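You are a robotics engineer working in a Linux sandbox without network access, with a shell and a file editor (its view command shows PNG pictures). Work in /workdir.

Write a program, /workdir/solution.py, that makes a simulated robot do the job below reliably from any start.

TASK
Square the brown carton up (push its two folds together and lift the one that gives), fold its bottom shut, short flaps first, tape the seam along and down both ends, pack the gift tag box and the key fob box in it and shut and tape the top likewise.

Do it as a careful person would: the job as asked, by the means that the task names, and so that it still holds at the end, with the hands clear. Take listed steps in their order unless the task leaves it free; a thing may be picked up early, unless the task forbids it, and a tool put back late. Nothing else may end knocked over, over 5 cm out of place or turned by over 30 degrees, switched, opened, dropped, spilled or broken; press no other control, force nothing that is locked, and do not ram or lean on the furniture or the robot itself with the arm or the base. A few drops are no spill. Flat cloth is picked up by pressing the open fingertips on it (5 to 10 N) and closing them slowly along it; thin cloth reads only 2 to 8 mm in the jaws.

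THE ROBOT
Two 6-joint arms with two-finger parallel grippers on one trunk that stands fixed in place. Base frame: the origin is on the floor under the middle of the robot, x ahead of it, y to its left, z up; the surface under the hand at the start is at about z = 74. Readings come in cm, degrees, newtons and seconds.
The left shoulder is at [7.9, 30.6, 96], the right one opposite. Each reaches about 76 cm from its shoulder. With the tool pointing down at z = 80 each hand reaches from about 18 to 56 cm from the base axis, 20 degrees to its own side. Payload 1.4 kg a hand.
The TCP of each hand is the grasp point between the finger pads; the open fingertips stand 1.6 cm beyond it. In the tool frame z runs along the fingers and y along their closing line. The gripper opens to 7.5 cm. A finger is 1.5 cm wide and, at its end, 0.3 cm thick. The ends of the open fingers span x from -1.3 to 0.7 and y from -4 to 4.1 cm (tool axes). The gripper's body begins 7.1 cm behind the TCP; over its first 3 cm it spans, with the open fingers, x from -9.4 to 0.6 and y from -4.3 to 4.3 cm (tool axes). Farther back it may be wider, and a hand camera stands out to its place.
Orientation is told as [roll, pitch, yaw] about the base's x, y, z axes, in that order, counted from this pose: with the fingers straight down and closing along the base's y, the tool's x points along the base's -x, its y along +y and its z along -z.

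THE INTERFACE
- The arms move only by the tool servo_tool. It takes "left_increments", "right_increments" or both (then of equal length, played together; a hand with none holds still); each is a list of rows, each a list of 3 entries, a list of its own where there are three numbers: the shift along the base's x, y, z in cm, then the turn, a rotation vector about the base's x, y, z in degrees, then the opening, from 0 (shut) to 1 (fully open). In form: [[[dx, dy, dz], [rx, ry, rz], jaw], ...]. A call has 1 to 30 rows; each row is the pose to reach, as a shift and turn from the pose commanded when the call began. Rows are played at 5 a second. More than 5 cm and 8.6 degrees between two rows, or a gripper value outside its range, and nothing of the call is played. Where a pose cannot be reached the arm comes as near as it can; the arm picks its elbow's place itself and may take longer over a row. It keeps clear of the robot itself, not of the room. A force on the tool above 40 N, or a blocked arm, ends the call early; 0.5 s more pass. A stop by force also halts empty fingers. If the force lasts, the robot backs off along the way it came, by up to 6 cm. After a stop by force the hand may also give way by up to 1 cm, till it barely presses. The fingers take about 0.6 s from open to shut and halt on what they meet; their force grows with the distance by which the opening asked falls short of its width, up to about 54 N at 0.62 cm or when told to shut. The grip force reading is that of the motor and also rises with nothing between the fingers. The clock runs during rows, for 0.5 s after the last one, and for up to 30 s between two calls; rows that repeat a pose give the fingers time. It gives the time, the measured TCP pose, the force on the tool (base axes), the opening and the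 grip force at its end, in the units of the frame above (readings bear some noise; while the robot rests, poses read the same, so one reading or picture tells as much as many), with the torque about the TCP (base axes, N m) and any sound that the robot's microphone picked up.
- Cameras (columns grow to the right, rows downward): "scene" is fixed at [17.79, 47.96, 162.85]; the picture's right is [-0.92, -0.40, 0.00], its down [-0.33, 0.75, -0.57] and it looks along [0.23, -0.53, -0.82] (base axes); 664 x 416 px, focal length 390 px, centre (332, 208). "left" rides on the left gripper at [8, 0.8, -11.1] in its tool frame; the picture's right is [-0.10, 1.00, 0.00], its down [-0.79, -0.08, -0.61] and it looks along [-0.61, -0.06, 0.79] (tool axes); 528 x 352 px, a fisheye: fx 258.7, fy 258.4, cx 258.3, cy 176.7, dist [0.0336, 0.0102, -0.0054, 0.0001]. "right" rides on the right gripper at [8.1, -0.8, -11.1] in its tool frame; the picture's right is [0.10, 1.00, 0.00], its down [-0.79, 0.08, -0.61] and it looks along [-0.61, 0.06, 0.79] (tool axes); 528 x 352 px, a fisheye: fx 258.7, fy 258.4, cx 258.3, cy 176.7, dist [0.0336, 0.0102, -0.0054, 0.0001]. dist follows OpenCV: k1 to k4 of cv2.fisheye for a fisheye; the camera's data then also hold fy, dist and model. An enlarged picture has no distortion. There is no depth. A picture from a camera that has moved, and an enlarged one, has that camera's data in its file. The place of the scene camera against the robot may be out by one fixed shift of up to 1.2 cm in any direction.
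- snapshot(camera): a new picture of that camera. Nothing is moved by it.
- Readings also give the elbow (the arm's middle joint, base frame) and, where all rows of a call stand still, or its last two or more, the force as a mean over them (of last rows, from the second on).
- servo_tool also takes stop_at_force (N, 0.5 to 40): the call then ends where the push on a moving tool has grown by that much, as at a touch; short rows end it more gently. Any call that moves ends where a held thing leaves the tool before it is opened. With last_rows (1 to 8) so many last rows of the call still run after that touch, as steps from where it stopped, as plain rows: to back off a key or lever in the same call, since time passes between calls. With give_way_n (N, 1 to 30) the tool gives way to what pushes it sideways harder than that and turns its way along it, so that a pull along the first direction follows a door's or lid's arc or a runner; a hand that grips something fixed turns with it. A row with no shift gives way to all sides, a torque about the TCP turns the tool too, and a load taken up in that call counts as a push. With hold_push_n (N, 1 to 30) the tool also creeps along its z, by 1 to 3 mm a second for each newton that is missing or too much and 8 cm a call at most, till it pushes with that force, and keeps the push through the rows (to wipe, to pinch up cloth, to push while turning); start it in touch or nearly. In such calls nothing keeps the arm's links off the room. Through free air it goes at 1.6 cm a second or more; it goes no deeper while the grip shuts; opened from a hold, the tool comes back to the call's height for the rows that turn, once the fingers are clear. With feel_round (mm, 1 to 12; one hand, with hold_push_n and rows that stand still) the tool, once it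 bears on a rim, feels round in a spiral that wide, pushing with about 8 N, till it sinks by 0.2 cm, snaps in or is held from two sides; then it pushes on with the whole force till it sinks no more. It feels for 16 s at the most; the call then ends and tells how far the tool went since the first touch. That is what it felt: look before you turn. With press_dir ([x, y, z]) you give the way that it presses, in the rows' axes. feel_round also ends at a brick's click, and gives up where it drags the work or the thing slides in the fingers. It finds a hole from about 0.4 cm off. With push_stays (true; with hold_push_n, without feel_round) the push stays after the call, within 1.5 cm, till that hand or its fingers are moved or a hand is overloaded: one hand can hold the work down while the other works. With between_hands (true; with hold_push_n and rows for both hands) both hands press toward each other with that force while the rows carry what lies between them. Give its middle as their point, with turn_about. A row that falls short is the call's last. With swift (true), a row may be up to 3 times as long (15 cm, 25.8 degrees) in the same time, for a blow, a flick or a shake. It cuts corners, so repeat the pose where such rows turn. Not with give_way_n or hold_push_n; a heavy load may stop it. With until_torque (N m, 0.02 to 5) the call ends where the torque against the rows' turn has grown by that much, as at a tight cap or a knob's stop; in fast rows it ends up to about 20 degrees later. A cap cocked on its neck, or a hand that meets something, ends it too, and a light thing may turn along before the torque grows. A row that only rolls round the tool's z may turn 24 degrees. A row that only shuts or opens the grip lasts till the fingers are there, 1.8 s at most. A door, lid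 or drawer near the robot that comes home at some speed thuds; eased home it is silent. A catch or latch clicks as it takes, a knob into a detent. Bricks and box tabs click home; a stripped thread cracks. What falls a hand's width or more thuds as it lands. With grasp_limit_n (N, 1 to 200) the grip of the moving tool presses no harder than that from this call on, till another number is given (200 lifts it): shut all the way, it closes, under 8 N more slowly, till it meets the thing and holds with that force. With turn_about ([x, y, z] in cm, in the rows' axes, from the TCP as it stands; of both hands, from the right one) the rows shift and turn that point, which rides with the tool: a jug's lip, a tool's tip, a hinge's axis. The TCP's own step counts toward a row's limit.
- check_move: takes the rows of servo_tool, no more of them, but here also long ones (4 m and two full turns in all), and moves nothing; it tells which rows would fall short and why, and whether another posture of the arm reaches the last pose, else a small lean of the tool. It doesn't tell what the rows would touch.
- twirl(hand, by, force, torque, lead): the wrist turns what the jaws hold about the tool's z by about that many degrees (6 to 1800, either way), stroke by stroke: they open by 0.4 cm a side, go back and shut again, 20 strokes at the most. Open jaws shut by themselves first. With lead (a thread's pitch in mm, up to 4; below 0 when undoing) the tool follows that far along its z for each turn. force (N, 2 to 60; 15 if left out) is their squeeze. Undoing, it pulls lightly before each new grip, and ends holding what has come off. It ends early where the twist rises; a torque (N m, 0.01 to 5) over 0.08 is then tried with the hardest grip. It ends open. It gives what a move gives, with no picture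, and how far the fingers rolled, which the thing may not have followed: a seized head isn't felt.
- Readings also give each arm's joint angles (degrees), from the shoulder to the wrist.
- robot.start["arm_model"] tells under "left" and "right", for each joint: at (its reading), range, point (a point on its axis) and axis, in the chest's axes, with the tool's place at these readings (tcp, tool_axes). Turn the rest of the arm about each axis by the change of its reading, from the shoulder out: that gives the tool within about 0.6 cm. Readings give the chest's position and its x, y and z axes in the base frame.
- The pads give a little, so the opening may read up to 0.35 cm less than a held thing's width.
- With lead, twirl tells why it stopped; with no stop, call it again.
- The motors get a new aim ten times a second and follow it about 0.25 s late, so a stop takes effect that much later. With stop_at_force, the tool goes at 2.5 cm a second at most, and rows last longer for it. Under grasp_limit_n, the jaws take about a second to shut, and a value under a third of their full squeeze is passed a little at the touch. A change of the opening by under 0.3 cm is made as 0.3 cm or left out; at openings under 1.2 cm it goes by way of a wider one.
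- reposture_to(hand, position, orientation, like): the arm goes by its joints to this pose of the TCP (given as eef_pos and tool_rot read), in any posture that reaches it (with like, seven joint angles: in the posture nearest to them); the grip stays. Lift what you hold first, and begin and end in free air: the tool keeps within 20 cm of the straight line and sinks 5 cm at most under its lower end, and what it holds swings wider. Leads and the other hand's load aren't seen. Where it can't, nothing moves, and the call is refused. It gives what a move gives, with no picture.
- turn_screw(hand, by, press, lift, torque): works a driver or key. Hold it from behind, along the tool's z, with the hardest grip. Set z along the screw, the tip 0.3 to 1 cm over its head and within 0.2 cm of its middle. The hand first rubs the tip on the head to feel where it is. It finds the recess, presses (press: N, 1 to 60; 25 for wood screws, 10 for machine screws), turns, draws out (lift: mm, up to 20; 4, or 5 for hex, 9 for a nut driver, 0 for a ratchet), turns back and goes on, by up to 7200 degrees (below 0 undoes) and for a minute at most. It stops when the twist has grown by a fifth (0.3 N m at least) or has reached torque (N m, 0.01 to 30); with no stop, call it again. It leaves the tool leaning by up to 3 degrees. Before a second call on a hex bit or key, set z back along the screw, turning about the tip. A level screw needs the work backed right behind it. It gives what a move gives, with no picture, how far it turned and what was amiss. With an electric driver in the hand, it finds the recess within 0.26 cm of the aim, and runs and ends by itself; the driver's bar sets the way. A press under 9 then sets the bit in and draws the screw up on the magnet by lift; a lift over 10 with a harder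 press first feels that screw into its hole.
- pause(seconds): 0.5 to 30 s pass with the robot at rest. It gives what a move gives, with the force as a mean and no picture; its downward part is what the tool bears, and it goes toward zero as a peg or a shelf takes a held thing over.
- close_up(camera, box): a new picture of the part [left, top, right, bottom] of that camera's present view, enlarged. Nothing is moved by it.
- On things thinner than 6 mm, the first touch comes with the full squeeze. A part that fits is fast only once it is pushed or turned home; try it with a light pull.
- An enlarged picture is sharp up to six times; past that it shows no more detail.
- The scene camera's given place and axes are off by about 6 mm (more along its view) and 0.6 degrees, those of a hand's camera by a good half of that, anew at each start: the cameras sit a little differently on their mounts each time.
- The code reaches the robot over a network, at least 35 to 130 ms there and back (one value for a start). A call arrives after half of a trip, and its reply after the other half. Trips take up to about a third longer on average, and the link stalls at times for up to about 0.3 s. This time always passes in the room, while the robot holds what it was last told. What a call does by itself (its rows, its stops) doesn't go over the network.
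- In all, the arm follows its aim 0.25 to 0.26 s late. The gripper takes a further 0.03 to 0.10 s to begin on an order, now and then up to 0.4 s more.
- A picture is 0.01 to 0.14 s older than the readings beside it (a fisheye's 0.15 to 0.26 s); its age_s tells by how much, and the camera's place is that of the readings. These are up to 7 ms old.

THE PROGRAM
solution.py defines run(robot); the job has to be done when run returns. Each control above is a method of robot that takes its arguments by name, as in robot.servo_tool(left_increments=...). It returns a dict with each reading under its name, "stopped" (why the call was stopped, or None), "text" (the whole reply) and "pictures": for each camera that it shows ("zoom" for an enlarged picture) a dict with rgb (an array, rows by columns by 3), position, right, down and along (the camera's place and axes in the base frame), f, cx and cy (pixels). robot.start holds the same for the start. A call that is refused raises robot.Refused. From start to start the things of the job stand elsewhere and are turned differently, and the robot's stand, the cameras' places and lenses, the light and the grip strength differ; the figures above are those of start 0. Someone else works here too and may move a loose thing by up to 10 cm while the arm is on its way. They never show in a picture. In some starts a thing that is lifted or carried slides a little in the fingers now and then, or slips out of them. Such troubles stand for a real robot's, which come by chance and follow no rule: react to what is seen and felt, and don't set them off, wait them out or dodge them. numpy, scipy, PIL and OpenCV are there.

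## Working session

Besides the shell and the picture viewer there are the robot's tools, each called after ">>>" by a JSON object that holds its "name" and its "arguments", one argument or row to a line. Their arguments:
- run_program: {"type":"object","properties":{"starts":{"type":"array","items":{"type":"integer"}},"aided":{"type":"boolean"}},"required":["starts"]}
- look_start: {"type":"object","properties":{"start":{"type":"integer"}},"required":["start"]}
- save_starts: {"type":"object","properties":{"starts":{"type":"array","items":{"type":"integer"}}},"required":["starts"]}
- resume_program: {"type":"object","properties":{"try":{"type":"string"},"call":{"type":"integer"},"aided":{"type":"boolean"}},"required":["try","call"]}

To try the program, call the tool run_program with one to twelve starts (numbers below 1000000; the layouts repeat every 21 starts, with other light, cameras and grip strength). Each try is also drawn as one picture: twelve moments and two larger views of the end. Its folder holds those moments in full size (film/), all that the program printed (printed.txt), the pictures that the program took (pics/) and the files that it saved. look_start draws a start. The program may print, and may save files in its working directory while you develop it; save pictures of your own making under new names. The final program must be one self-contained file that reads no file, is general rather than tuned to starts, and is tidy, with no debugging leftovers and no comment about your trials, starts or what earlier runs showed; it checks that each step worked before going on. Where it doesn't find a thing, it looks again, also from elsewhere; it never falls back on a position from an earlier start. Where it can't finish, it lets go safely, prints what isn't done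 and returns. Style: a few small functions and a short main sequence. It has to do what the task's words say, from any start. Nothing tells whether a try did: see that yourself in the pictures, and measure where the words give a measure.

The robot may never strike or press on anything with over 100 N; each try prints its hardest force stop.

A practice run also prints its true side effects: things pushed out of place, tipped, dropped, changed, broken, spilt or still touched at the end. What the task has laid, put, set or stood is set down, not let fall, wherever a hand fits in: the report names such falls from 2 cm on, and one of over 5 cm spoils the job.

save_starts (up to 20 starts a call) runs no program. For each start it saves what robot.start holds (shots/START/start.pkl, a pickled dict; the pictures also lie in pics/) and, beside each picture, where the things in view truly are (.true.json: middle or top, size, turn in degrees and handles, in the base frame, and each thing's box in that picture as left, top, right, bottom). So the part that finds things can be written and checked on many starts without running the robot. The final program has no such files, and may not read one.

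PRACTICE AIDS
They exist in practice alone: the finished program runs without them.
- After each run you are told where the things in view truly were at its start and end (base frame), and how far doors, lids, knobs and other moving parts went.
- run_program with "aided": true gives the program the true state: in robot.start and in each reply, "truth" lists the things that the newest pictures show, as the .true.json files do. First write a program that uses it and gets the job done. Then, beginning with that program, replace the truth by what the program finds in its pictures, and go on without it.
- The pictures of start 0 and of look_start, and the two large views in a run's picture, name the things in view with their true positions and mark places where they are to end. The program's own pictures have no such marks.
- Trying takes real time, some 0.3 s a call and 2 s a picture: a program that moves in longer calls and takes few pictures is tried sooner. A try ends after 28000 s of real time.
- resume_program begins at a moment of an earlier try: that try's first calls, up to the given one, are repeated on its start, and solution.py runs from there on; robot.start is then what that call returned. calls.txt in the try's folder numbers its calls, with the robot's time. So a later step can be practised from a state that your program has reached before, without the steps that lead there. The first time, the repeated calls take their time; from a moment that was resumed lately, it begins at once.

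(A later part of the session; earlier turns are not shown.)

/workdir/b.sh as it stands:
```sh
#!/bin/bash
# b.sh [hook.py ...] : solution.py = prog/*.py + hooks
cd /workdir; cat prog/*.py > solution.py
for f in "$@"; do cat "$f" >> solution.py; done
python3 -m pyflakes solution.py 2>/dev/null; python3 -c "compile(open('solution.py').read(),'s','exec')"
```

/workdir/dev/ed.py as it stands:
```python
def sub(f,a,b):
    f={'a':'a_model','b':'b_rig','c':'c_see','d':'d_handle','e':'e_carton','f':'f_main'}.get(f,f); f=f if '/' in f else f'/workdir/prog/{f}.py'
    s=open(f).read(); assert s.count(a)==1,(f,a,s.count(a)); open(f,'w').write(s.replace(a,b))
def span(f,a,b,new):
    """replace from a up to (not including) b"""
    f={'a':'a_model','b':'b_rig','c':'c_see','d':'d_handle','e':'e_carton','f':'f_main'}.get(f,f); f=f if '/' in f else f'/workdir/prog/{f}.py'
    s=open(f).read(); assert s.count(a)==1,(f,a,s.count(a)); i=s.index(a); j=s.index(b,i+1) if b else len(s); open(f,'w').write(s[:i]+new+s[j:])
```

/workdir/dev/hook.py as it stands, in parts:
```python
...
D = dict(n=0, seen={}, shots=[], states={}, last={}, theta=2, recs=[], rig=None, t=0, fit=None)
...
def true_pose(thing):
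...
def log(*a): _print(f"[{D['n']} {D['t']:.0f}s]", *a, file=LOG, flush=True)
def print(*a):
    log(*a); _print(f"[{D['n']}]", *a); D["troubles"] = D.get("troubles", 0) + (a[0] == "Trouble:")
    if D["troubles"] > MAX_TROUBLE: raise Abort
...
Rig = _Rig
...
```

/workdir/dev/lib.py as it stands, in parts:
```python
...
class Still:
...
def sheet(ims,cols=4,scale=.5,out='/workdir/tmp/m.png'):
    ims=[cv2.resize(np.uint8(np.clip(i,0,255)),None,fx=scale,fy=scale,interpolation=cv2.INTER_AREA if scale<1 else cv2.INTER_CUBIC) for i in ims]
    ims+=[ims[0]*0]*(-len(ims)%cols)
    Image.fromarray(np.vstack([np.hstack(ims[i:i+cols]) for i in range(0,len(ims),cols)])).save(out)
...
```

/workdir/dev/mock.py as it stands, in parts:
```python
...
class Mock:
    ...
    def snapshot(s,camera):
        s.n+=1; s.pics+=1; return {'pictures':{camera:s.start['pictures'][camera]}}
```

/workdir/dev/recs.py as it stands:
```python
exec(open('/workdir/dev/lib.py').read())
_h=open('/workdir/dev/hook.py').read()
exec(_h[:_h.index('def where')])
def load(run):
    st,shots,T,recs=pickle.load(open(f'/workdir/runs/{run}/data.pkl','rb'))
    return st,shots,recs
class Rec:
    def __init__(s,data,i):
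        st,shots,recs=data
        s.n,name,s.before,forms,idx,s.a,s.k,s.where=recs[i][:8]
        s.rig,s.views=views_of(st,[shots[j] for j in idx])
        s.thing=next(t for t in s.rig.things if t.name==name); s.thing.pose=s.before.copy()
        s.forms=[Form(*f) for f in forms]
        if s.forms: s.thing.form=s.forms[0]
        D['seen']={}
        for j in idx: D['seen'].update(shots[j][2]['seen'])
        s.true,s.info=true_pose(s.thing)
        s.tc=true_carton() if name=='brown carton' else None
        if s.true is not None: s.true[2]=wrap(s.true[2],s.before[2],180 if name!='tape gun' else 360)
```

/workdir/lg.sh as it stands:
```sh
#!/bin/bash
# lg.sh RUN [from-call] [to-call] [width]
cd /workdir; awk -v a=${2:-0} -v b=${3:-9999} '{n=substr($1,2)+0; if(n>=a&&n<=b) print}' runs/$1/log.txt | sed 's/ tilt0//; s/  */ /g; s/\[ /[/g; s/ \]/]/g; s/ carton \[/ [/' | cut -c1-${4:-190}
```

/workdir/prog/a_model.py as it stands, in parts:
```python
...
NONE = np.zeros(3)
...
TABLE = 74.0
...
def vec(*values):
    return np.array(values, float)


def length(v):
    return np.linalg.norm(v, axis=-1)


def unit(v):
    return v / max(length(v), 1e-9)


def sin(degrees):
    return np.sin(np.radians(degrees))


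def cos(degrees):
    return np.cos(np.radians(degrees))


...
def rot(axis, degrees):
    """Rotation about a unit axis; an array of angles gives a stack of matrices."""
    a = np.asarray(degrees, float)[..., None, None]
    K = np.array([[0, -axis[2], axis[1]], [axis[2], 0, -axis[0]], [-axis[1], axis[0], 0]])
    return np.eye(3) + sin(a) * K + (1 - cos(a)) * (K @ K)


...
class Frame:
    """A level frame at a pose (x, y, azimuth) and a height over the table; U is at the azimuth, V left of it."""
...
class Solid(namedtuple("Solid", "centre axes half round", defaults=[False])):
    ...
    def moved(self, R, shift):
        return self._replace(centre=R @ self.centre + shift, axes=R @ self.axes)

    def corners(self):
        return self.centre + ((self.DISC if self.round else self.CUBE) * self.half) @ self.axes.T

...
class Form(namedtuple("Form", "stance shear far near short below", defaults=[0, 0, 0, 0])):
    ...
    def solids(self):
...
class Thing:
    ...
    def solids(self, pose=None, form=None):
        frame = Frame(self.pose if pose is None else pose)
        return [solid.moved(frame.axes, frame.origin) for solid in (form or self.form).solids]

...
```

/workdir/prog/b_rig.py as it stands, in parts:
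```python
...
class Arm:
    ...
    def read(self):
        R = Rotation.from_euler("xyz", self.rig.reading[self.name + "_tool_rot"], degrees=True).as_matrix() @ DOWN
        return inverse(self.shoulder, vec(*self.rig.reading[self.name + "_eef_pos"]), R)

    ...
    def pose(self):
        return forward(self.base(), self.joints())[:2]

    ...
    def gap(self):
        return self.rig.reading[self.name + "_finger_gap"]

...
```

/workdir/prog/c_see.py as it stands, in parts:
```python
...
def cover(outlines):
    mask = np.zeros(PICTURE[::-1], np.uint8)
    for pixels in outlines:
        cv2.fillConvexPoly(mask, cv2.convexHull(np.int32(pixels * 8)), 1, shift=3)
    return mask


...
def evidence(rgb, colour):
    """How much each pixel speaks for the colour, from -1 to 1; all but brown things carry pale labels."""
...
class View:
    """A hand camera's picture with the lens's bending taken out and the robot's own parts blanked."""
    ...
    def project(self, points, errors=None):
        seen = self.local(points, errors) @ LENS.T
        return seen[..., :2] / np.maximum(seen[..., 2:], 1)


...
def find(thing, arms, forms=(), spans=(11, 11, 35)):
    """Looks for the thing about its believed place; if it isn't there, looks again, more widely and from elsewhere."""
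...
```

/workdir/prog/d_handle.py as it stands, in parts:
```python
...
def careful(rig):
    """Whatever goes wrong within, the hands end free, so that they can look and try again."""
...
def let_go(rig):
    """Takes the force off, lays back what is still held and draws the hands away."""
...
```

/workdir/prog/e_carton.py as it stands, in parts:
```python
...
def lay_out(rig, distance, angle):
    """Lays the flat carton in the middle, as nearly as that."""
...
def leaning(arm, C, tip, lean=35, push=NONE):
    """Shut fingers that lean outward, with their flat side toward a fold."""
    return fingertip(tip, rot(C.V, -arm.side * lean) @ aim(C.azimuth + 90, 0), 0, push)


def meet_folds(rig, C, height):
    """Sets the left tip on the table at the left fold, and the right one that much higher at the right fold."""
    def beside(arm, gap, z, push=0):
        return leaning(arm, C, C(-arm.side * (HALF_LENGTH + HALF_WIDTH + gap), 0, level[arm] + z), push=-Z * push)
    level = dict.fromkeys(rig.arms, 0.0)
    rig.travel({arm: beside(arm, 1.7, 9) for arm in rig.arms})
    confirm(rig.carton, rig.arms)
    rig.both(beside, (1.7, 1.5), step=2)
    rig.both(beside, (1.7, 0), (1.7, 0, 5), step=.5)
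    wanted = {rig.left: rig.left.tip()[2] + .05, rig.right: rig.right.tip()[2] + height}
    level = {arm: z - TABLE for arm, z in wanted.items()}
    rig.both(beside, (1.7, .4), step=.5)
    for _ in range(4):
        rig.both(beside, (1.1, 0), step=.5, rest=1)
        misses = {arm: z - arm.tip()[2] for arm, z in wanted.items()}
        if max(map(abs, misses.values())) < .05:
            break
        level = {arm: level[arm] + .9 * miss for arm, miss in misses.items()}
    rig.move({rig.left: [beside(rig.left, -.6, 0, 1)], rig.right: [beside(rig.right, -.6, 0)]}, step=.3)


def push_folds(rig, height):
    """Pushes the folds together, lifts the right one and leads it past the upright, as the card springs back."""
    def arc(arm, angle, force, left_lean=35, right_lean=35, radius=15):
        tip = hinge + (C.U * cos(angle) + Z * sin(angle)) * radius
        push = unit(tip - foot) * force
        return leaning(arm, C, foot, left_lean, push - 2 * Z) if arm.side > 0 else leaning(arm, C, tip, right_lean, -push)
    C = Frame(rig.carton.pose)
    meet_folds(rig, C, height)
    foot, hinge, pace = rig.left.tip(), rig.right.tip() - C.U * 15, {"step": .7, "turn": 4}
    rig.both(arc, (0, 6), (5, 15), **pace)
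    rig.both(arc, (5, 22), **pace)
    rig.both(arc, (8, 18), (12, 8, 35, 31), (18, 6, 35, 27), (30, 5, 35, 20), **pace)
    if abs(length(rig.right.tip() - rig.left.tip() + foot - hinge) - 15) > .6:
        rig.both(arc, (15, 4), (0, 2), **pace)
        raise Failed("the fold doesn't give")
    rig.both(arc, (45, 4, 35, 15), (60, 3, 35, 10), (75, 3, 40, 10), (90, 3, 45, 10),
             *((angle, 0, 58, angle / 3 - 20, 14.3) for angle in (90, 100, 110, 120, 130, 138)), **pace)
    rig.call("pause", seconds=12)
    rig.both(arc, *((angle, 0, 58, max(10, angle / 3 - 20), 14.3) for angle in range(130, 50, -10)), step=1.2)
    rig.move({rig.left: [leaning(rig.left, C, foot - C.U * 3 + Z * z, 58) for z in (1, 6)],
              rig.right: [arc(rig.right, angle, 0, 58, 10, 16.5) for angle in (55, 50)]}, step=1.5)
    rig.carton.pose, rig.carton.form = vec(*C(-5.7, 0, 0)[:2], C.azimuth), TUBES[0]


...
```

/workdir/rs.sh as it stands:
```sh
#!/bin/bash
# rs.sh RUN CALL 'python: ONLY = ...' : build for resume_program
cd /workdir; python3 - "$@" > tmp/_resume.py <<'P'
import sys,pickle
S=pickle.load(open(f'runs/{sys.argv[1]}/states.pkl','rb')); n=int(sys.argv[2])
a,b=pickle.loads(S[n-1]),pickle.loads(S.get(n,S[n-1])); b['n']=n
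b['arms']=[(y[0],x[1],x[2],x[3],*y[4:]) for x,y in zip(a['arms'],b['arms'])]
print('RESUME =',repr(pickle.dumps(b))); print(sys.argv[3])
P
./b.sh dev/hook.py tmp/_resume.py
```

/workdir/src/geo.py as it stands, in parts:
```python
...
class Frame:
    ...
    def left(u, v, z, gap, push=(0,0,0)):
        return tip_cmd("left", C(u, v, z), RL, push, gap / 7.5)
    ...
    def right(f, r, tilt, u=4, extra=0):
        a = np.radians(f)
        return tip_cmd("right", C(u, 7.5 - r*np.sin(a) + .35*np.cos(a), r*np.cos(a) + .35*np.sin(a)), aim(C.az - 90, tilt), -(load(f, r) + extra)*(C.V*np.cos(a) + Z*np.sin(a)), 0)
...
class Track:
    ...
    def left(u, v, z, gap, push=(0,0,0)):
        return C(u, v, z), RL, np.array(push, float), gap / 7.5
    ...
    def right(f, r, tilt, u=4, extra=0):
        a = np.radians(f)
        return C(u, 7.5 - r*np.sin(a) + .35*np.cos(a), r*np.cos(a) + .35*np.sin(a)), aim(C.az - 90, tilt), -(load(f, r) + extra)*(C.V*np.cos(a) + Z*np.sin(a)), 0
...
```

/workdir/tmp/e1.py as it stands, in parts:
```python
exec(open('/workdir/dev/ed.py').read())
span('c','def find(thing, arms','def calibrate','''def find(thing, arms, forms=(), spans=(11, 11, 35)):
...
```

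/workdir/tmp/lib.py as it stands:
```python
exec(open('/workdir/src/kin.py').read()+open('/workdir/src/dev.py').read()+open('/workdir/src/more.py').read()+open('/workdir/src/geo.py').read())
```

```bash
cd /workdir; cat > tmp/h1.py <<'E'
exec(open('/workdir/dev/recs.py').read())
run='119_start32'; st,shots,recs=load(run); S=pickle.load(open(f'/workdir/runs/{run}/states.pkl','rb'))
st={**st,'pictures':{h:dict(position=NONE,right=X,down=Y,along=Z) for h in('left','right')}}; rig=Rig(Still(st)); ims=[]
def in_hand(thing,grasp,arm):
    (p,R),(place,axes)=arm.pose(),grasp; A=R@axes.T
    return [s.moved(A,p-A@place) for s in thing.form.solids[thing.coloured]]
def slid(grasp,dx,dz,turn):
    place,axes=grasp
    return place+axes@vec(dx,0,dz), axes@rot(Y,turn)
for h,pic,r in shots:
    s=pickle.loads(S[min(max(S),r['n'])]); rig.reading=r; rig.left.errors,rig.right.errors=r['errors']
    for a,c,x in zip(rig.arms,s['casts'],s['arms']): a.casts=list(c); a.jaw=a.gap()/7.5; a.mount=x[4]
    grasp=s['arms'][1][6]; arm=rig.right; v=View(arm,pic); gun=rig.gun
    def score(x): return (v.evidence['blue']*cover(v.project(s.corners()) for s in in_hand(gun,slid(grasp,*x),arm))).sum()
    t=time.time(); x=NONE
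    for step in (1,.5,.25,.12):
        x=max((x+vec(*o)*vec(1,.7,9)*step for o in product(range(-3,4) if step==1 else (-1,0,1),repeat=3)),key=score)
    print(grasp[0],x,score(x),score(NONE),(v.evidence['blue']>0).sum(),time.time()-t)
    im=np.uint8(np.clip(v.rgb,0,255)).copy()
    for g,c in((grasp,(255,0,0)),(slid(grasp,*x),(0,255,0))):
        for so in in_hand(gun,g,arm): cv2.polylines(im,[cv2.convexHull(np.int32(v.project(so.corners())))],True,c)
    e=v.evidence['blue']; ims+=[im,np.dstack([np.clip(-e,0,1)*120,np.clip(e,0,1)*255,e*0])]
sheet(ims,2,.8)
E
python3 tmp/h1.py
```

```text
[3.  0.  2.4] [-0.1  1.7  7.9] 9445.245042061806 8771.983145475388 10834 0.37647438049316406
[3.  0.  2.4] [-0.1  1.8  7.9] 9364.312173688413 8811.816273498534 10998 0.3252389430999756
[3.  0.  2.4] [-0.9 -1.8 14.7] 6639.576867771149 2015.942068850994 8572 0.34759998321533203
[3.  0.  2.4] [-0.9 -1.7 16.9] 6709.030978751183 2353.2968230843544 8634 0.33043909072875977
```

View /workdir/tmp/m.png

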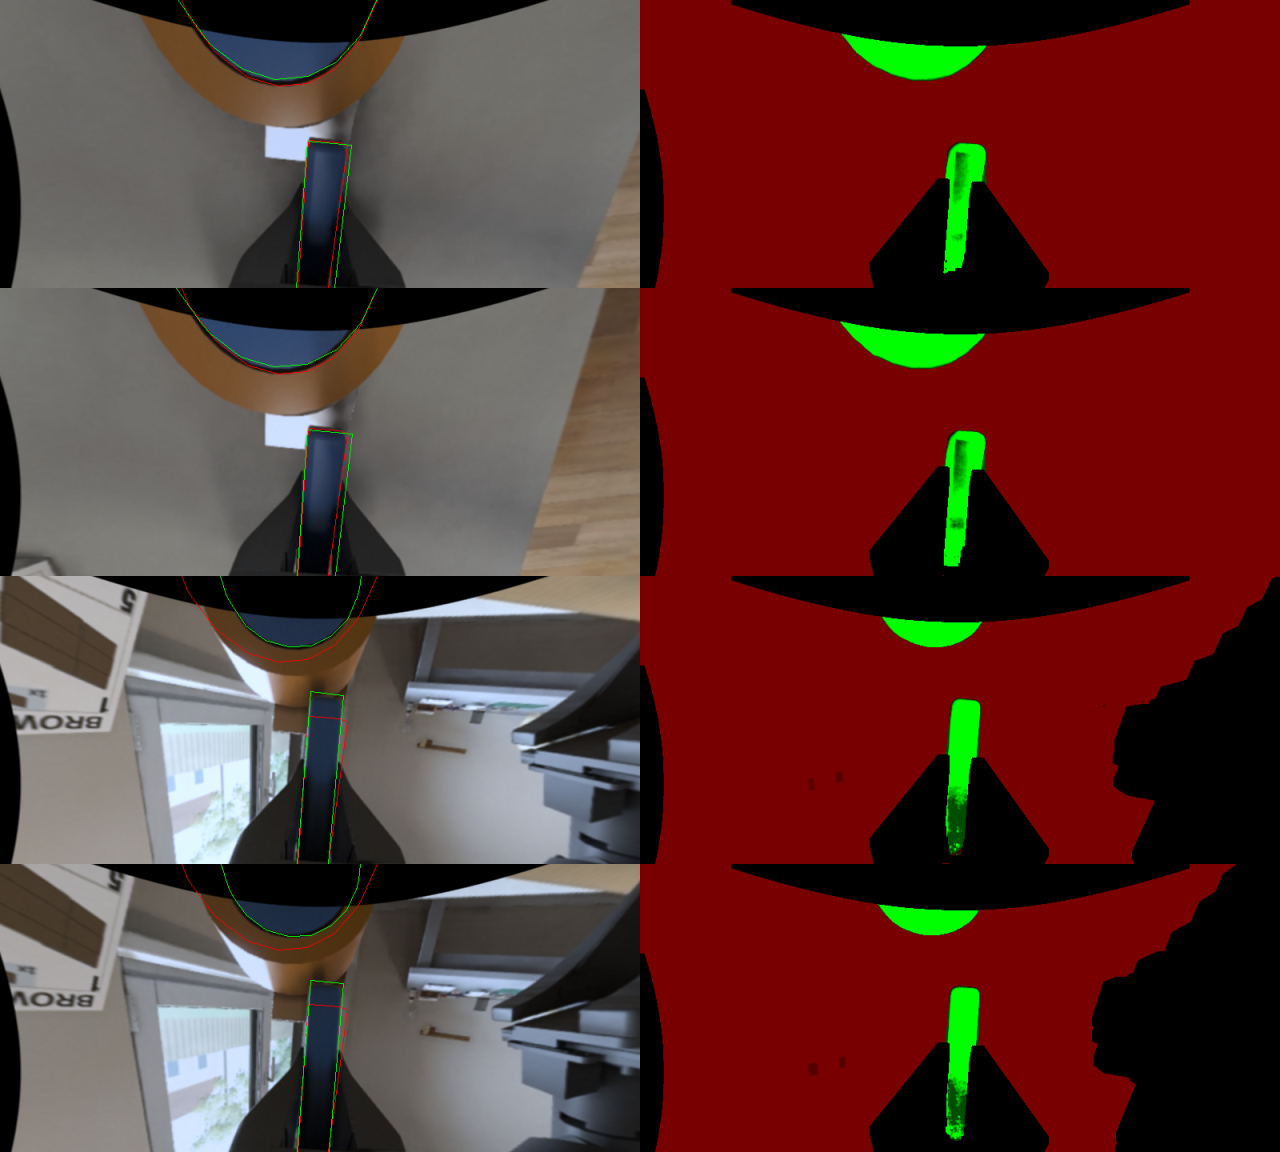

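```bash
cd /workdir; grep -o "in hand.*" runs/119_start32/log.txt; ./lg.sh 118_start28 300 360 220; ./lg.sh 118_start30 0 9999 200 | grep -B6 -A6 Trouble | cut -c1-200 | head -60
```

```text
in hand (array([8.7, 1.9, 2.7]), array([-0.6,  0.2,  2.7]))
in hand (array([8.8, 1.8, 2.5]), array([-0.6,  0.1,  2.6]))
in hand (array([10.1,  1.1, -1.4]), array([ 1.3, -0.4,  1.9]))
in hand (array([ 9.9,  1.8, -1.2]), array([1.2, 0. , 2.1]))
[302 568s] find<turn_to #29 336/0.85 d0.3 st88,86,87,98 [45.5 -2.1 179.7] err [0.2 -0.2 0.2] z86.6 th88 FB90 RB95 BB90 LB95
[308 576s] confirm<tumble #30 269/0.79 d0.6 st87,86,87,98 [45.9 -2.4 180.6] err [0.6 -0.6 1.1] z86.6 th88 FB90 BB90 LB95
[309 580s] tumble l miss[-0. -0. 0.4] r miss[0.1 0.1 0.6] [45.7 -1.8 -0.3] z86.6 th88 FB90 BB90 LB95
[310 585s] tumble l miss[0.1 0.1 -0.1] r miss[-0.2 0.1 -0.3] [43.5 -1.8 -0.6] z86.8 tilt3 th88 FB90 BB90 LB94
[311 588s] tumble l miss[-0. -0.1 -0.] r miss[-0.1 0.1 -0.1] [43.5 -1.9 -0.5] z85.4 tilt3 th88 FB90 BB90 LB94
[312 589s] tumble l miss[0. -0.1 0.1] r miss[-0. 0.2 -0.1] [43.5 -1.9 -0.5] z85.4 tilt3 th88 FB90 BB90 LB94
[318 596s] find<turn_to #31 270/0.80 d0.3 on90,89,88,98 [43.7 -2.1 178.8] err [0.2 -0.2 -0.7] z85.4 tilt3 th88 FB90 RB93 BB90 LB94
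[324 605s] confirm<tumble #32 159/0.66 d0.7 on90,89,88,98 [43.7 -2.8 178.3] err [0.2 -0.9 -1.1] z85.4 tilt3 th88 FB90 BB90 LB94
[325 608s] tumble l miss[0. -0. 0.4] r miss[0.1 0.1 0.6] [43.7 -2. 0.2] z85.4 tilt3 th88 FB90 BB90 LB94
[326 614s] tumble l miss[0. 0.1 -0.1] r miss[-0.1 0.2 -0.1] [44.4 -1.9 176.6] z80.7 tilt5 th88 FB90 BB90 LB92
[327 616s] tumble l miss[-0.1 -0.1 -0.] r miss[-0.1 0.2 -0.2] [44.8 -1.7 177.] z79.2 th88 FB90 BB90 LB92
[328 618s] tumble l miss[0. -0. -0.] r miss[-0.1 0.2 -0.1] [44.8 -1.7 177.] z79.2 th88 FB90 BB90 LB92
[334 624s] find<turn_to #33 285/0.85 d0.3 st93,-1,-3,-0 [44.8 -2. 176.7] err [-0. -0.2 -0.3] z79.2 th88 FB90 RB92 BB90 LB92
[337 629s] find<pack #34 37/0.76 d2.1 tag [61.1 14.7 -29.2] err [-0.1 0.3 -0.2] z77.7
[339 632s] Trouble: no hand can move the gift tag box
[346 644s] confirm<take #35 82/1.00 d0.7 gun [46.9 -45.6 -101.8] err [-0.3 -0.3 0.2] 
[354 660s] relocate<tidy_up #36 79/0.99 d0.5 gun [39.1 -43.5 -18.] err [-0.9 -0.5 0.] 
[356 664s] Not done: packing the boxes, folding the top shut, taping the top
[504 1010s] roller [11.9 -0.3 -4.4] push [-6.9 -0.1 -0.8] axis [0.6 -1.] slope 43 slack 23 [45.1 -2.5 161.5] z79.2 th
[505 1013s] roller [15. -0.1 -5.] push [0.4 0.6 0.1] axis [-0.2 -0.2] slope 44 slack 23 [45.1 -2.5 161.5] z79.2 th
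[506 1016s] run_tape l miss[-0.2 0.1 -0.5] [45.1 -2.5 161.5] z79.2 th89 FB90 FT90 RB92 RT95 BB90 BT90 LB90 LT90
[508 1023s] run_tape<tape_shut heard: snap
[508 1023s] roller [20.4 -0. 3.9] push [0.3 0.9 1.1] axis [-0.2 -0.] slope 75 slack 31 [45.1 -2.5 161.5] z79.2 th
[511 1034s] grip<put_down right hand out of reach, approached as far as the arm can: row 1 (row 1: the arm can't take that pose from this posture; short by 0.0 cm and 3.0 degre
[511 1034s] Trouble: right hand out of reach, approached as far as the arm can: row 1 (row 1: the arm can't take that pose from this posture; short by 0.0 cm and 3.0 degrees)
[518 1042s] find<tape_shut #56 86/0.91 d0.6 gun [46.5 -46.3 -100.3] err [-0.2 -0.6 -0.3] 
[524 1050s] find<tape_shut #57 351/0.87 d0.2 st91,88,89,97 [45.2 -2.6 161.1] err [0.1 -0.1 -0.5] z79.2 th89 FB90 FT90 RB92 RT95 BB90 BT90 LB90 LT90
[529 1062s] confirm<take #58 87/1.00 d0.4 gun [46.3 -46. -100.4] err [-0.4 -0.3 -0.4] 
[537 1080s] relocate<tidy_up #59 83/1.00 d0.5 gun [45.5 -55.3 -0.9] err [-0.6 -0.7 0.1] 
[539 1085s] Done.
```

```bash
cd /workdir; ./lg.sh 118_start28 0 340 200 | grep -E "tag|fob|MOVED|=====" ; python3 - <<'E'
import pickle,numpy as np
st,shots,T,recs=pickle.load(open('/workdir/runs/118_start28/data.pkl','rb'))
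last=None
for h,p,r in shots:
    s=r['seen']; cur=[(s[k]['centre'][:2],s[k]['yaw']) if k in s else None for k in('gift tag box','key fob box')]
    if cur[0] and cur[0]!=last: print(r['n'],cur); last=cur[0]
E
```

```text
[0 0s] ===== finding the things
[43 56s] find<find_things #2 54/0.95 d4.1 tag [53.8 11.1 -20.2] err [0.5 -0.3 0.8] z77.7
[46 59s] find<find_things #3 54/0.86 d2.5 fob [44.2 24.4 65.7] err [0.2 0. 3.7] z77.0
[46 59s] ===== making room
[53 70s] confirm<take #4 76/1.00 d0.4 tag [53.4 11.3 -21.5] err [0.1 -0.1 -0.5] z77.7
[61 84s] relocate<set_boxes_aside #5 82/1.00 d0.2 tag [60.9 12.6 -12.2] err [0.2 0.1 -0.2] z77.7
[68 96s] confirm<take #6 72/1.00 d0.5 fob [43.7 24.4 61.2] err [-0.3 -0. -0.8] z77.0
[76 112s] relocate<set_boxes_aside #7 75/1.00 d0.5 fob [60.1 21.9 -11.8] err [0. 0.2 -0.8] z77.0
[147 229s] ===== squaring the carton up
[166 269s] MOVED gift tag box [60.8 12.8 -14.] [61.2 14.4 -29.] push_folds<square_up
[175 295s] ===== folding the bottom shut
[244 428s] ===== taping the bottom
[289 547s] ===== packing the boxes
[337 629s] find<pack #34 37/0.76 d2.1 tag [61.1 14.7 -29.2] err [-0.1 0.3 -0.2] z77.7
[339 632s] Trouble: no hand can move the gift tag box
2 [([53.3, 11.4], -111.0), ([44.0, 24.4], 152.0)]
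61 [([60.7, 12.5], -102.0), ([44.0, 24.4], 152.0)]
172 [([61.2, 14.4], -119.0), ([60.1, 21.7], 79.0)]
```

```bash
cd /workdir; ./lg.sh 118_start28 140 176 220; ./lg.sh 118_start26 150 300 220; ls runs/118_start28/film | head -20
```

```text
[147 229s] relocate<make_room #12 82/1.00 d0.5 gun [46.8 -46.4 -102.] err [-0.2 -0.2 -0.] 
[147 229s] ===== squaring the carton up
[153 239s] confirm<meet_folds #13 190/0.78 d0.4 [41.2 -8. -93.] err [0. -0.4 -1.1] z74.6 th2 
[162 253s] push_folds l miss[0. -0.3 0.2] r miss[-0.3 0.5 -0.2] [41.1 -6.6 -92.6] z75.1 th6 
[163 254s] push_folds l miss[0. -0.6 0.3] r miss[-0.3 0.7 0.1] [41.1 -6.6 -92.6] z75.3 th7 
[164 258s] push_folds l miss[0. 0. 0.1] r miss[0. -0.7 -0.6] [41.2 -6.2 -92.3] z78.0 tilt7 th11 
[166 269s] MOVED gift tag box [60.8 12.8 -14.] [61.2 14.4 -29.] push_folds<square_up
[166 269s] push_folds l miss[0.1 0.4 0.1] r miss[-0.1 -1.1 1.6] [41.5 4.9 -93.7] z80.6 tilt3 th135 
[168 286s] push_folds l miss[0.1 0.3 0.1] r miss[-0.4 -0. 0.7] [41. -3.1 -93.6] z81.2 th65 
[169 288s] push_folds l miss[-0.1 -0.1 -0.3] r miss[0. -0. -0.] [41. -3.3 -93.5] z81.1 th64 
[175 295s] find<square_up #14 266/0.84 d1.8 ly64,0,0,0 [41.1 -3.7 -94.4] err [0.1 -0.5 -0.8] z81.1 th64 
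[175 295s] ===== folding the bottom shut
[154 249s] confirm<slide #13 242/0.91 d0.1 [40.7 -10.1 -115.2] err [-0.1 -0.1 -1.1] z74.6 th2 
[156 258s] slide l miss[0. -0.1 -0.4] r miss[-0. -0. -0.3] [39.7 -7.4 -87.4] z74.6 th2 
[162 263s] find<lay_out #14 225/0.85 d0.1 [39.5 -7.6 -88.6] err [-0.3 -0.2 -1.2] z74.6 th2 
[168 270s] confirm<meet_folds #15 206/0.84 d0.2 [39.4 -7.4 -88.1] err [-0.3 0. -0.7] z74.6 th2 
[177 284s] push_folds l miss[0. -0.3 0.2] r miss[-0.1 0.4 -0.1] [40. -7.2 -88.2] z75.2 tilt2 th2 
[178 285s] push_folds l miss[0. -0.5 0.2] r miss[-0.2 0.6 0.] [40.1 -7.2 -88.2] z75.3 tilt2 th2 
[179 289s] push_folds l miss[0.1 -0. 0.1] r miss[0.3 -0.9 -0.4] [40.2 -6.7 -88.2] z78.2 tilt11 th2 
[180 292s] push_folds l miss[0. 0. 0.] r miss[-0.2 0.1 0.] [40. -7.2 -88.7] z74.7 th2 
[180 292s] Trouble: the fold doesn't give
[188 302s] find<square_up #16 233/0.86 d1.2 [39.7 -8.7 -90.1] err [-0.3 0. -1.2] z74.6 th2 
[194 312s] confirm<meet_folds #17 189/0.77 d0.1 [39.7 -8.6 -89.1] err [-0.3 0.1 -0.2] z74.6 th2 
[203 326s] push_folds l miss[-0.2 -4.9 2.7] r miss[-1.2 5.2 2.1] [39.9 -10.2 -89.2] z74.6 th2 
[204 328s] push_folds l miss[-0.8 -7.1 4.4] r miss[-1.7 7.2 3.5] [39.9 -10.2 -89.2] z74.6 th2 
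[205 332s] push_folds l miss[0.1 -1.7 0.9] r miss[-0.3 2. 0.1] [39.9 -10.2 -89.2] z74.6 th2 
[206 335s] push_folds l miss[-0. -0.6 0.] r miss[-0.1 0.8 0.5] [39.9 -10.2 -89.2] z74.6 th2 
[206 335s] Trouble: the fold doesn't give
[214 346s] find<square_up #18 224/0.84 d1.5 [39.6 -10.2 -90.2] err [-0.3 0. -1.] z74.6 th2 
[220 355s] confirm<slide #19 246/0.90 d0.1 [39.7 -10.3 -90.] err [-0.2 -0.1 -0.8] z74.6 th2 
[221 361s] slide l miss[-0.2 -0. -0.4] r miss[-0.2 -0.2 -0.2] [39.6 -8. -88.1] z74.6 th2 
[227 369s] find<lay_out #20 224/0.83 d0.6 [39.5 -8.1 -89.3] err [-0.1 -0.1 -1.1] z74.6 th2 
[233 376s] confirm<meet_folds #21 197/0.82 d0.2 [39.3 -8. -89.] err [-0.3 0. -0.8] z74.6 th2 
[242 390s] push_folds l miss[0. -0.3 0.1] r miss[-0.2 0.4 -0.2] [39.9 -7.8 -88.8] z75.2 tilt2 th2 
[243 392s] push_folds l miss[-0. -0.5 0.2] r miss[-0.1 0.6 -0.] [39.9 -7.8 -88.7] z75.3 tilt2 th2 
[244 396s] push_folds l miss[0.1 -0.1 0.1] r miss[0.3 -1. -0.3] [40.1 -7.3 -88.6] z78.3 tilt11 th2 
[245 399s] push_folds l miss[0.1 0. -0.] r miss[0. 0.1 -0.] [40. -7.8 -88.8] z74.7 th2 
[245 399s] Trouble: the fold doesn't give
[253 409s] find<square_up #22 225/0.86 d1.2 [40. -9.2 -89.6] err [-0.3 0. -0.9] z74.6 th2 
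[259 419s] confirm<meet_folds #23 200/0.82 d0.1 [40. -9.3 -89.3] err [-0.3 -0.1 -0.6] z74.6 th2 
[268 433s] push_folds l miss[0.1 -0.3 0.2] r miss[-0.2 0.5 -0.1] [40.1 -8.8 -89.5] z75.1 th6 
[269 435s] push_folds l miss[0.1 -0.5 0.3] r miss[-0.2 0.6 0.1] [40.1 -8.8 -89.7] z75.2 th6 
[270 439s] push_folds l miss[0.2 -0. 0.1] r miss[0.1 -0.8 -0.5] [40.3 -8.3 -89.5] z78.1 tilt7 th12 
[272 449s] push_folds l miss[0.2 0.3 0.1] r miss[-0.1 -1.2 1.4] [40. 2.8 -90.3] z80.6 tilt3 th135 
[274 466s] push_folds l miss[0.2 0.3 0.1] r miss[-0.3 0. 0.7] [39.9 -5.2 -90.3] z81.2 th66 
[275 468s] push_folds l miss[-0. -0.1 -0.3] r miss[0. 0. 0.1] [39.9 -5.2 -90.3] z81.2 th66 
[281 475s] find<square_up #24 255/0.80 d1.9 ly66,0,0,0 [39.8 -5.4 -91.4] err [-0.2 -0.2 -1.1] z81.2 th66 
[281 475s] ===== folding the bottom shut
[287 489s] confirm<tumble #25 232/0.74 d0.3 ly66,0,0,0 [39.6 -5.2 -89.6] err [-0.3 0. 0.6] z81.2 th66 
[288 492s] tumble l miss[-0.5 -0.3 0.7] r miss[0.3 0. 0.7] [40.1 -5.5 -88.7] z81.9 th87 
[289 498s] tumble l miss[-0. -0.3 0.3] r miss[0.1 -0. -0.3] [42. -1.1 -89.6] z87.7 tilt5 th89 
[290 501s] tumble l miss[0. -0.2 0.1] r miss[0. 0. 0.1] [41.9 -1.1 -89.5] z86.6 th90 
[291 502s] tumble l miss[-0.1 -0.1 -0.3] r miss[-0. 0.1 -0.2] [41.9 -1.1 -89.5] z86.6 th90 
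[297 509s] find<turn_to #26 259/0.83 d0.7 st89,-2,-1,-4 [41.9 -1.3 89.2] err [-0. -0.2 -1.3] z86.6 th90 
00_0s.png
01_25s.png
02_64s.png
03_89s.png
04_116s.png
05_152s.png
06_216s.png
07_269s.png
08_343s.png
09_425s.png
10_592s.png
11_664s.png
```

```bash
cd /workdir; for r in runs/*/log.txt; do n=$(grep -c "push_folds l" $r); [ $n -gt 0 ] && echo $r $(grep -E "push_folds l" $r | grep -oE "(tilt[0-9]+ )?th[0-9]+" | tr -d ' ' | tr '\n' ' '); done | cut -c1-260
```

```text
runs/089_start16/log.txt tilt0th6 tilt0th7 tilt7th11 tilt3th135 tilt0th65 tilt0th65
runs/089_start8/log.txt tilt0th6 tilt0th7 tilt7th11 tilt3th135 tilt0th91 tilt0th91
runs/094_start6/log.txt tilt0th5 tilt0th7 tilt7th11 tilt3th135 tilt0th91 tilt0th91
runs/103_start27/log.txt tilt0th6 tilt0th6 tilt7th11 tilt3th135 tilt0th91 tilt0th91
runs/103_start41/log.txt tilt0th6 tilt0th7 tilt7th11 tilt3th135 tilt0th64 tilt0th64
runs/107_start24/log.txt tilt1th2 tilt0th7 tilt7th11 tilt3th135 tilt0th91 tilt0th91
runs/107_start62/log.txt tilt2th2 tilt2th2 tilt11th2 tilt0th2 tilt1th2 tilt0th7 tilt7th11 tilt3th135 tilt0th65 tilt0th64
runs/111_start21/log.txt tilt0th5 tilt0th7 tilt7th11 tilt3th135 tilt0th91 tilt0th91
runs/111_start22/log.txt tilt2th2 tilt0th7 tilt7th11 tilt3th135 tilt0th66 tilt0th65
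runs/111_start23/log.txt tilt1th2 tilt2th2 tilt11th2 tilt0th2 tilt0th6 tilt0th7 tilt7th12 tilt3th135 tilt0th65 tilt0th65
runs/111_start25/log.txt tilt2th2 tilt2th2 tilt11th2 tilt3th135 tilt0th64 tilt0th64
runs/118_start26/log.txt tilt2th2 tilt2th2 tilt11th2 tilt0th2 tilt0th2 tilt0th2 tilt0th2 tilt0th2 tilt2th2 tilt2th2 tilt11th2 tilt0th2 tilt0th6 tilt0th6 tilt7th12 tilt3th135 tilt0th66 tilt0th66
runs/118_start28/log.txt tilt0th6 tilt0th7 tilt7th11 tilt3th135 tilt0th65 tilt0th64
runs/118_start30/log.txt tilt0th6 tilt0th7 tilt7th11 tilt3th135 tilt0th65 tilt0th65
runs/118_start32/log.txt tilt2th2 tilt0th7 tilt7th11 tilt3th135 tilt0th92 tilt0th92
```

```bash
cd /workdir; cat > tmp/p1.py <<'E'
def probe(rig):
    def th():
        rig.robot.snapshot(camera="scene"); t=true_pose(rig.carton)[1]; return t
    for height in HEIGHTS:
        lay_out(rig, 1.8, 4)
        def arc(arm, angle, force, left_lean=35, right_lean=35, radius=15):
            tip = hinge + (C.U * cos(angle) + Z * sin(angle)) * radius
            push = unit(tip - foot) * force
            return leaning(arm, C, foot, left_lean, push - 2 * Z) if arm.side > 0 else leaning(arm, C, tip, right_lean, -push)
        C = Frame(rig.carton.pose); zs=[]
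        _b=rig.both
        def both(*a,**k):
            _b(*a,**k); zs.append((rig.left.tip()[2],rig.right.tip()[2]))
        rig.both=both; meet_folds(rig, C, height); del rig.both
        z0=vec(*zs[1]); hz=lambda: "%.2f %.2f"%tuple(vec(rig.left.tip()[2],rig.right.tip()[2])-z0)
        log("H",height,"levelled","%.2f %.2f"%tuple(zs[-1]-z0),len(zs),"met",hz(),th())
        foot, hinge, pace = rig.left.tip(), rig.right.tip() - C.U * 15, {"step": .7, "turn": 4}
        with careful(rig):
            for a,f in ((0,6),(3,12),(3,17),(3,22),(3,27),(3,32)):
                rig.both(arc,(a,f),**pace); t=th(); log("   ",a,f,hz(),t,"span %.2f"%length(rig.right.tip()-rig.left.tip()), rig.reading["left_force"], rig.reading["right_force"])
                if D["theta"]>3.5 or length(rig.right.tip()-rig.left.tip())<35: break
            rig.both(arc,(0,5),(-1,2),**pace); let_go(rig)
        find(rig.carton, rig.arms)
HEIGHTS=(.6,.7,.8,.66,.76,.86,.5)
VERBOSE=()
ONLY=[("probe",probe)]; tidy_up=lambda rig:0
E
./rs.sh 118_start26 162 "$(cat tmp/p1.py)"; grep -n "^16[0-9]" runs/118_start26/calls.txt | cut -c1-100
```

```text
160:160 262.3 s servo_tool
161:161 263.4 s pause
162:162 263.4 s snapshot
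163:163 265.5 s servo_tool
164:164 267.4 s servo_tool
165:165 268.5 s pause
166:166 268.5 s snapshot
167:167 269.7 s pause
168:168 269.8 s snapshot
169:169 271.6 s servo_tool
```

>>> {"name": "resume_program", "arguments": {
  "try": "118_start26",
  "call": 162,
  "aided": true
}}

```text
start 26: the program ran to its end; ended at 587 s after 264 calls; force stops 0; side effects: none; picture: runs/120_start26/film.png
truly, at the start (base frame, cm): gift tag box middle [51.6, -2.6, 77.7], turned 21.0 degrees; brown carton inside top [52.7, -24.6, 81.8], turned -117.0 degrees; key fob box middle [54.5, 11.8, 77.0], turned -142.0 degrees; brown carton back bottom flap middle [42.0, -36.0, 75.1], turned to 0.0 degrees (shut 90.0, open 0.0); brown carton right bottom flap middle [40.8, -39.3, 74.4], turned to -0.0 degrees (shut 90.0, open 0.0); brown carton front bottom flap middle [48.8, -22.6, 74.2], turned to 0.0 degrees (shut 90.0, open 0.0); brown carton left bottom flap middle [50.7, -19.7, 74.8], turned to 0.0 degrees (shut 90.0, open 0.0); brown carton back wall middle [49.9, -40.0, 75.1], turned to 178.0 degrees (shut 90.0, open 0.0); brown carton left wall middle [58.3, -23.5, 74.8], turned to 2.0 degrees (shut 90.0, open 0.0); brown carton back top flap middle [57.9, -44.0, 75.1], turned to 0.0 degrees (shut 90.0, open 0.0); brown carton front top flap middle [64.6, -30.6, 74.2], turned to 0.0 degrees (shut 90.0, open 0.0); brown carton left top flap middle [65.9, -27.3, 74.8], turned to 0.0 degrees (shut 90.0, open 0.0)
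truly, at the end (base frame, cm): brown carton middle [39.9, -1.7, 74.2], turned -89.0 degrees; gift tag box middle [60.5, 12.6, 77.7], turned 79.0 degrees; brown carton inside top [35.4, -1.8, 81.8], turned -89.0 degrees; key fob box middle [60.1, 21.6, 77.0], turned -102.0 degrees; brown carton back wall middle [40.2, -16.7, 75.1], turned to 178.0 degrees (shut 90.0, open 0.0); brown carton left wall middle [39.8, 1.8, 74.8], turned to 2.0 degrees (shut 90.0, open 0.0); brown carton left bottom flap middle [31.3, 1.6, 74.8], turned to 0.0 degrees (shut 90.0, open 0.0); brown carton back bottom flap middle [31.3, -16.9, 75.1], turned to 0.2 degrees (shut 90.0, open 0.0); brown carton back top flap middle [49.1, -16.6, 75.1], turned to 0.2 degrees (shut 90.0, open 0.0); brown carton front bottom flap middle [31.0, -1.9, 74.2], turned to 0.2 degrees (shut 90.0, open 0.0); brown carton left top flap middle [48.3, 1.9, 74.8], turned to 0.0 degrees (shut 90.0, open 0.0); brown carton front top flap middle [48.8, -1.6, 74.2], turned to 0.4 degrees (shut 90.0, open 0.0)
truly, parts that move: brown carton back bottom flap turns from 90 (shut) to 0 (open) degrees: 0 at the start, 0 to 0.2 on the way, 0.2 at the end; brown carton right bottom flap turns from 90 (shut) to 0 (open) degrees: -0 at the start, -0 to -0 on the way, 0 at the end; brown carton front bottom flap turns from 90 (shut) to 0 (open) degrees: 0 at the start, 0 to 0.2 on the way, 0.2 at the end; brown carton left bottom flap turns from 90 (shut) to 0 (open) degrees: 0 at the start, 0 to 0 on the way, 0 at the end; brown carton back wall turns from 90 (shut) to 0 (open) degrees: 178 at the start, 175.5 to 178 on the way, 178 at the end; brown carton left wall turns from 90 (shut) to 0 (open) degrees: 2 at the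 start, 2 to 4.5 on the way, 2 at the end; brown carton back top flap turns from 90 (shut) to 0 (open) degrees: 0 at the start, 0 to 0.2 on the way, 0.2 at the end; brown carton front top flap turns from 90 (shut) to 0 (open) degrees: 0 at the start, 0 to 0.4 on the way, 0.4 at the end
[426] Done.
```

```bash
cd /workdir; ./lg.sh 120_start26 | grep -v -E "confirm|find<|slide"
```

```text
[162 0s] ===== probe
[177 281s] H 0.6 levelled 0.10 0.58 7 met 0.08 0.37 z74.6 th2 
[179 282s] 0 6 0.16 0.39 z74.6 th2 span 36.80 [-0.4, 5.0, 1.7] [-1.2, -5.5, 1.0]
[181 284s] 3 12 0.23 0.89 z74.8 tilt1 th2 span 36.48 [-1.0, 10.4, 0.8] [1.8, -10.4, -1.0]
[183 285s] 3 17 0.27 1.22 z75.0 tilt1 th2 span 36.20 [-0.8, 14.9, 1.8] [1.7, -15.7, -0.9]
[185 286s] 3 22 0.32 1.27 z75.2 tilt2 th2 span 35.82 [-3.5, 19.7, 0.3] [1.5, -19.9, -0.7]
[187 287s] 3 27 0.36 1.32 z75.2 tilt2 th2 span 35.58 [-4.6, 23.6, 2.4] [-1.8, -23.6, 0.8]
[189 289s] 3 32 0.41 1.38 z75.2 tilt2 th2 span 35.30 [-2.9, 28.3, 0.3] [0.6, -28.4, 0.9]
[213 322s] H 0.7 levelled 0.10 0.70 7 met 0.09 0.37 z74.6 th2 
[215 323s] 0 6 0.17 0.53 z74.7 th2 span 36.83 [-1.1, 4.4, 1.3] [-0.5, -5.2, -0.9]
[217 324s] 3 12 0.22 0.88 z74.9 tilt1 th2 span 36.41 [1.2, 12.2, -0.1] [2.3, -12.7, -2.4]
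[219 326s] 3 17 0.28 1.15 z75.0 tilt1 th2 span 36.10 [1.2, 15.2, 0.8] [2.0, -17.5, -2.1]
[221 327s] 3 22 0.33 1.25 z75.0 tilt1 th2 span 35.87 [-2.0, 19.8, 0.8] [3.2, -21.6, -3.9]
[223 328s] 3 27 0.41 1.48 z75.2 tilt2 th2 span 35.63 [3.9, 24.1, 0.6] [-0.9, -23.7, 0.3]
[225 329s] 3 32 0.39 1.51 z75.2 tilt2 th2 span 35.31 [-1.3, 29.6, 1.4] [-0.4, -30.5, 0.0]
[262 384s] H 0.8 levelled 0.06 0.76 7 met 0.03 0.60 z74.6 th2 
[264 385s] 0 6 0.13 0.69 z74.7 th2 span 36.85 [-2.5, 5.3, 1.0] [1.2, -5.6, 0.3]
[266 386s] 3 12 0.16 1.13 z74.9 tilt1 th2 span 36.51 [-5.3, 11.0, 4.1] [-0.7, -11.3, -0.2]
[268 387s] 3 17 0.24 1.39 z75.0 th4 span 36.20 [-0.9, 15.2, 0.5] [2.3, -16.2, -0.1]
[292 419s] H 0.66 levelled 0.09 0.65 7 met 0.05 0.63 z74.6 th2 
[294 420s] 0 6 0.17 0.85 z74.6 th2 span 36.84 [-1.0, 5.5, 2.1] [2.3, -6.1, -1.7]
[296 422s] 3 12 0.22 1.26 z74.8 th3 span 36.45 [-0.2, 11.6, 0.7] [-0.8, -9.9, -0.7]
[298 423s] 3 17 0.25 1.42 z74.9 th4 span 36.19 [-1.6, 16.1, 2.3] [-1.8, -14.5, 1.4]
[334 474s] H 0.76 levelled 0.09 0.73 6 met 0.06 0.67 z74.6 th2 
[336 475s] 0 6 0.16 0.76 z74.6 th2 span 36.83 [3.6, 5.6, 0.0] [3.4, -6.9, -1.2]
[338 477s] 3 12 0.22 1.13 z74.7 th3 span 36.48 [0.4, 9.6, 0.7] [2.0, -10.3, -1.6]
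[340 478s] 3 17 0.25 1.44 z74.9 th4 span 36.20 [-0.9, 14.7, 0.5] [1.0, -15.0, 0.5]
[364 510s] H 0.86 levelled 0.10 0.82 7 met 0.05 0.84 z74.6 th2 
[366 511s] 0 6 0.14 0.92 z74.6 th2 span 36.83 [0.1, 6.0, 1.9] [1.0, -5.2, -1.3]
[368 513s] 3 12 0.19 1.47 z74.9 th4 span 36.50 [-1.2, 11.5, 1.3] [-1.9, -9.5, 0.1]
[405 565s] H 0.5 levelled 0.07 0.46 7 met 0.06 0.32 z74.6 th2 
[407 566s] 0 6 0.12 0.32 z74.6 th2 span 36.79 [-1.7, 5.9, 1.5] [-3.2, -4.5, 2.0]
[409 568s] 3 12 0.16 1.11 z75.0 tilt1 th2 span 36.47 [-2.2, 9.7, 1.0] [1.2, -10.1, -0.7]
[411 569s] 3 17 0.22 1.19 z75.1 tilt1 th2 span 36.18 [-2.4, 15.5, 1.4] [2.2, -15.7, -1.1]
[413 570s] 3 22 0.26 1.17 z75.0 tilt1 th2 span 35.86 [-0.5, 19.2, 0.7] [-2.3, -19.7, 2.0]
[415 571s] 3 27 0.32 1.24 z75.0 tilt1 th2 span 35.62 [-3.8, 24.7, 1.1] [1.7, -26.0, -0.9]
[417 572s] 3 32 0.38 1.39 z75.2 tilt2 th2 span 35.29 [-0.4, 28.0, 0.2] [1.0, -29.0, 0.0]
[426 587s] Done.
```

```bash
cd /workdir; python3 - <<'E'
exec(open('/workdir/dev/ed.py').read())
span('e','''    wanted = {rig.left: rig.left.tip()[2] + .05''','def push_folds','''    wanted = {rig.left: rig.left.tip()[2] + .1, rig.right: rig.right.tip()[2] + height}
    level = {arm: z - TABLE for arm, z in wanted.items()}
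    rig.both(beside, (1.7, .4), (1.7, 0), step=.5)
    for gap in np.linspace(1.5, -.6, 12):
        rig.both(beside, (gap, 0))
        level = {arm: level[arm] + .7 * (z - arm.tip()[2]) for arm, z in wanted.items()}


''')
E
sed -i 's/HEIGHTS=(.6.*/HEIGHTS=(.76,.76,.76,.86,.66,.76)/; s/"levelled","%.2f %.2f"%tuple(zs\[-1\]-z0),len(zs)/"steps"," ".join("%.2f"%(z[1]-z0[1]) for z in zs[2:])/' tmp/p1.py; ./rs.sh 118_start26 162 "$(cat tmp/p1.py)"
```

```text
(no output)
```

>>> {"name": "resume_program", "arguments": {
  "try": "118_start26",
  "call": 162,
  "aided": true
}}

```text
start 26: the program ran to its end; ended at 555 s after 259 calls; force stops 0; side effects: none; picture: runs/121_start26/film.png
truly, at the start (base frame, cm): gift tag box middle [51.6, -2.6, 77.7], turned 21.0 degrees; brown carton inside top [52.7, -24.6, 81.8], turned -117.0 degrees; key fob box middle [54.5, 11.8, 77.0], turned -142.0 degrees; brown carton back bottom flap middle [42.0, -36.0, 75.1], turned to 0.0 degrees (shut 90.0, open 0.0); brown carton right bottom flap middle [40.8, -39.3, 74.4], turned to -0.0 degrees (shut 90.0, open 0.0); brown carton front bottom flap middle [48.8, -22.6, 74.2], turned to 0.0 degrees (shut 90.0, open 0.0); brown carton left bottom flap middle [50.7, -19.7, 74.8], turned to 0.0 degrees (shut 90.0, open 0.0); brown carton back wall middle [49.9, -40.0, 75.1], turned to 178.0 degrees (shut 90.0, open 0.0); brown carton left wall middle [58.3, -23.5, 74.8], turned to 2.0 degrees (shut 90.0, open 0.0); brown carton back top flap middle [57.9, -44.0, 75.1], turned to 0.0 degrees (shut 90.0, open 0.0); brown carton front top flap middle [64.6, -30.6, 74.2], turned to 0.0 degrees (shut 90.0, open 0.0); brown carton left top flap middle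 [65.9, -27.3, 74.8], turned to 0.0 degrees (shut 90.0, open 0.0)
truly, at the end (base frame, cm): brown carton middle [39.7, -2.2, 74.2], turned -88.0 degrees; gift tag box middle [60.5, 12.6, 77.7], turned 79.0 degrees; brown carton inside top [35.2, -2.3, 81.8], turned -88.0 degrees; key fob box middle [60.1, 21.6, 77.0], turned -102.0 degrees; brown carton back wall middle [40.1, -17.2, 75.1], turned to 178.0 degrees (shut 90.0, open 0.0); brown carton left wall middle [39.6, 1.3, 74.8], turned to 2.0 degrees (shut 90.0, open 0.0); brown carton left bottom flap middle [31.1, 1.1, 74.8], turned to 0.0 degrees (shut 90.0, open 0.0); brown carton back top flap middle [49.0, -16.9, 75.1], turned to 0.0 degrees (shut 90.0, open 0.0); brown carton back bottom flap middle [31.3, -17.5, 75.1], turned to 0.0 degrees (shut 90.0, open 0.0); brown carton front bottom flap middle [30.8, -2.5, 74.2], turned to 0.2 degrees (shut 90.0, open 0.0); brown carton left top flap middle [48.1, 1.6, 74.8], turned to 0.0 degrees (shut 90.0, open 0.0); brown carton front top flap middle [48.6, -1.9, 74.2], turned to 0.2 degrees (shut 90.0, open 0.0); blue tape gun middle [46.8, -54.9, 76.9], turned -101.0 degrees
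truly, parts that move: brown carton back bottom flap turns from 90 (shut) to 0 (open) degrees: 0 at the start, 0 to 0 on the way, 0 at the end; brown carton right bottom flap turns from 90 (shut) to 0 (open) degrees: -0 at the start, -0 to 0.1 on the way, 0 at the end; brown carton front bottom flap turns from 90 (shut) to 0 (open) degrees: 0 at the start, 0 to 0.2 on the way, 0.2 at the end; brown carton left bottom flap turns from 90 (shut) to 0 (open) degrees: 0 at the start, 0 to 0 on the way, 0 at the end; brown carton back wall turns from 90 (shut) to 0 (open) degrees: 178 at the start, 175.5 to 178 on the way, 178 at the end; brown carton left wall turns from 90 (shut) to 0 (open) degrees: 2 at the start, 2 to 4.5 on the way, 2 at the end; brown carton back top flap turns from 90 (shut) to 0 (open) degrees: 0 at the start, 0 to 0 on the way, 0 at the end; brown carton front top flap turns from 90 (shut) to 0 (open) degrees: 0 at the start, 0 to 0.2 on the way, 0.2 at the end
[421] Done.
```

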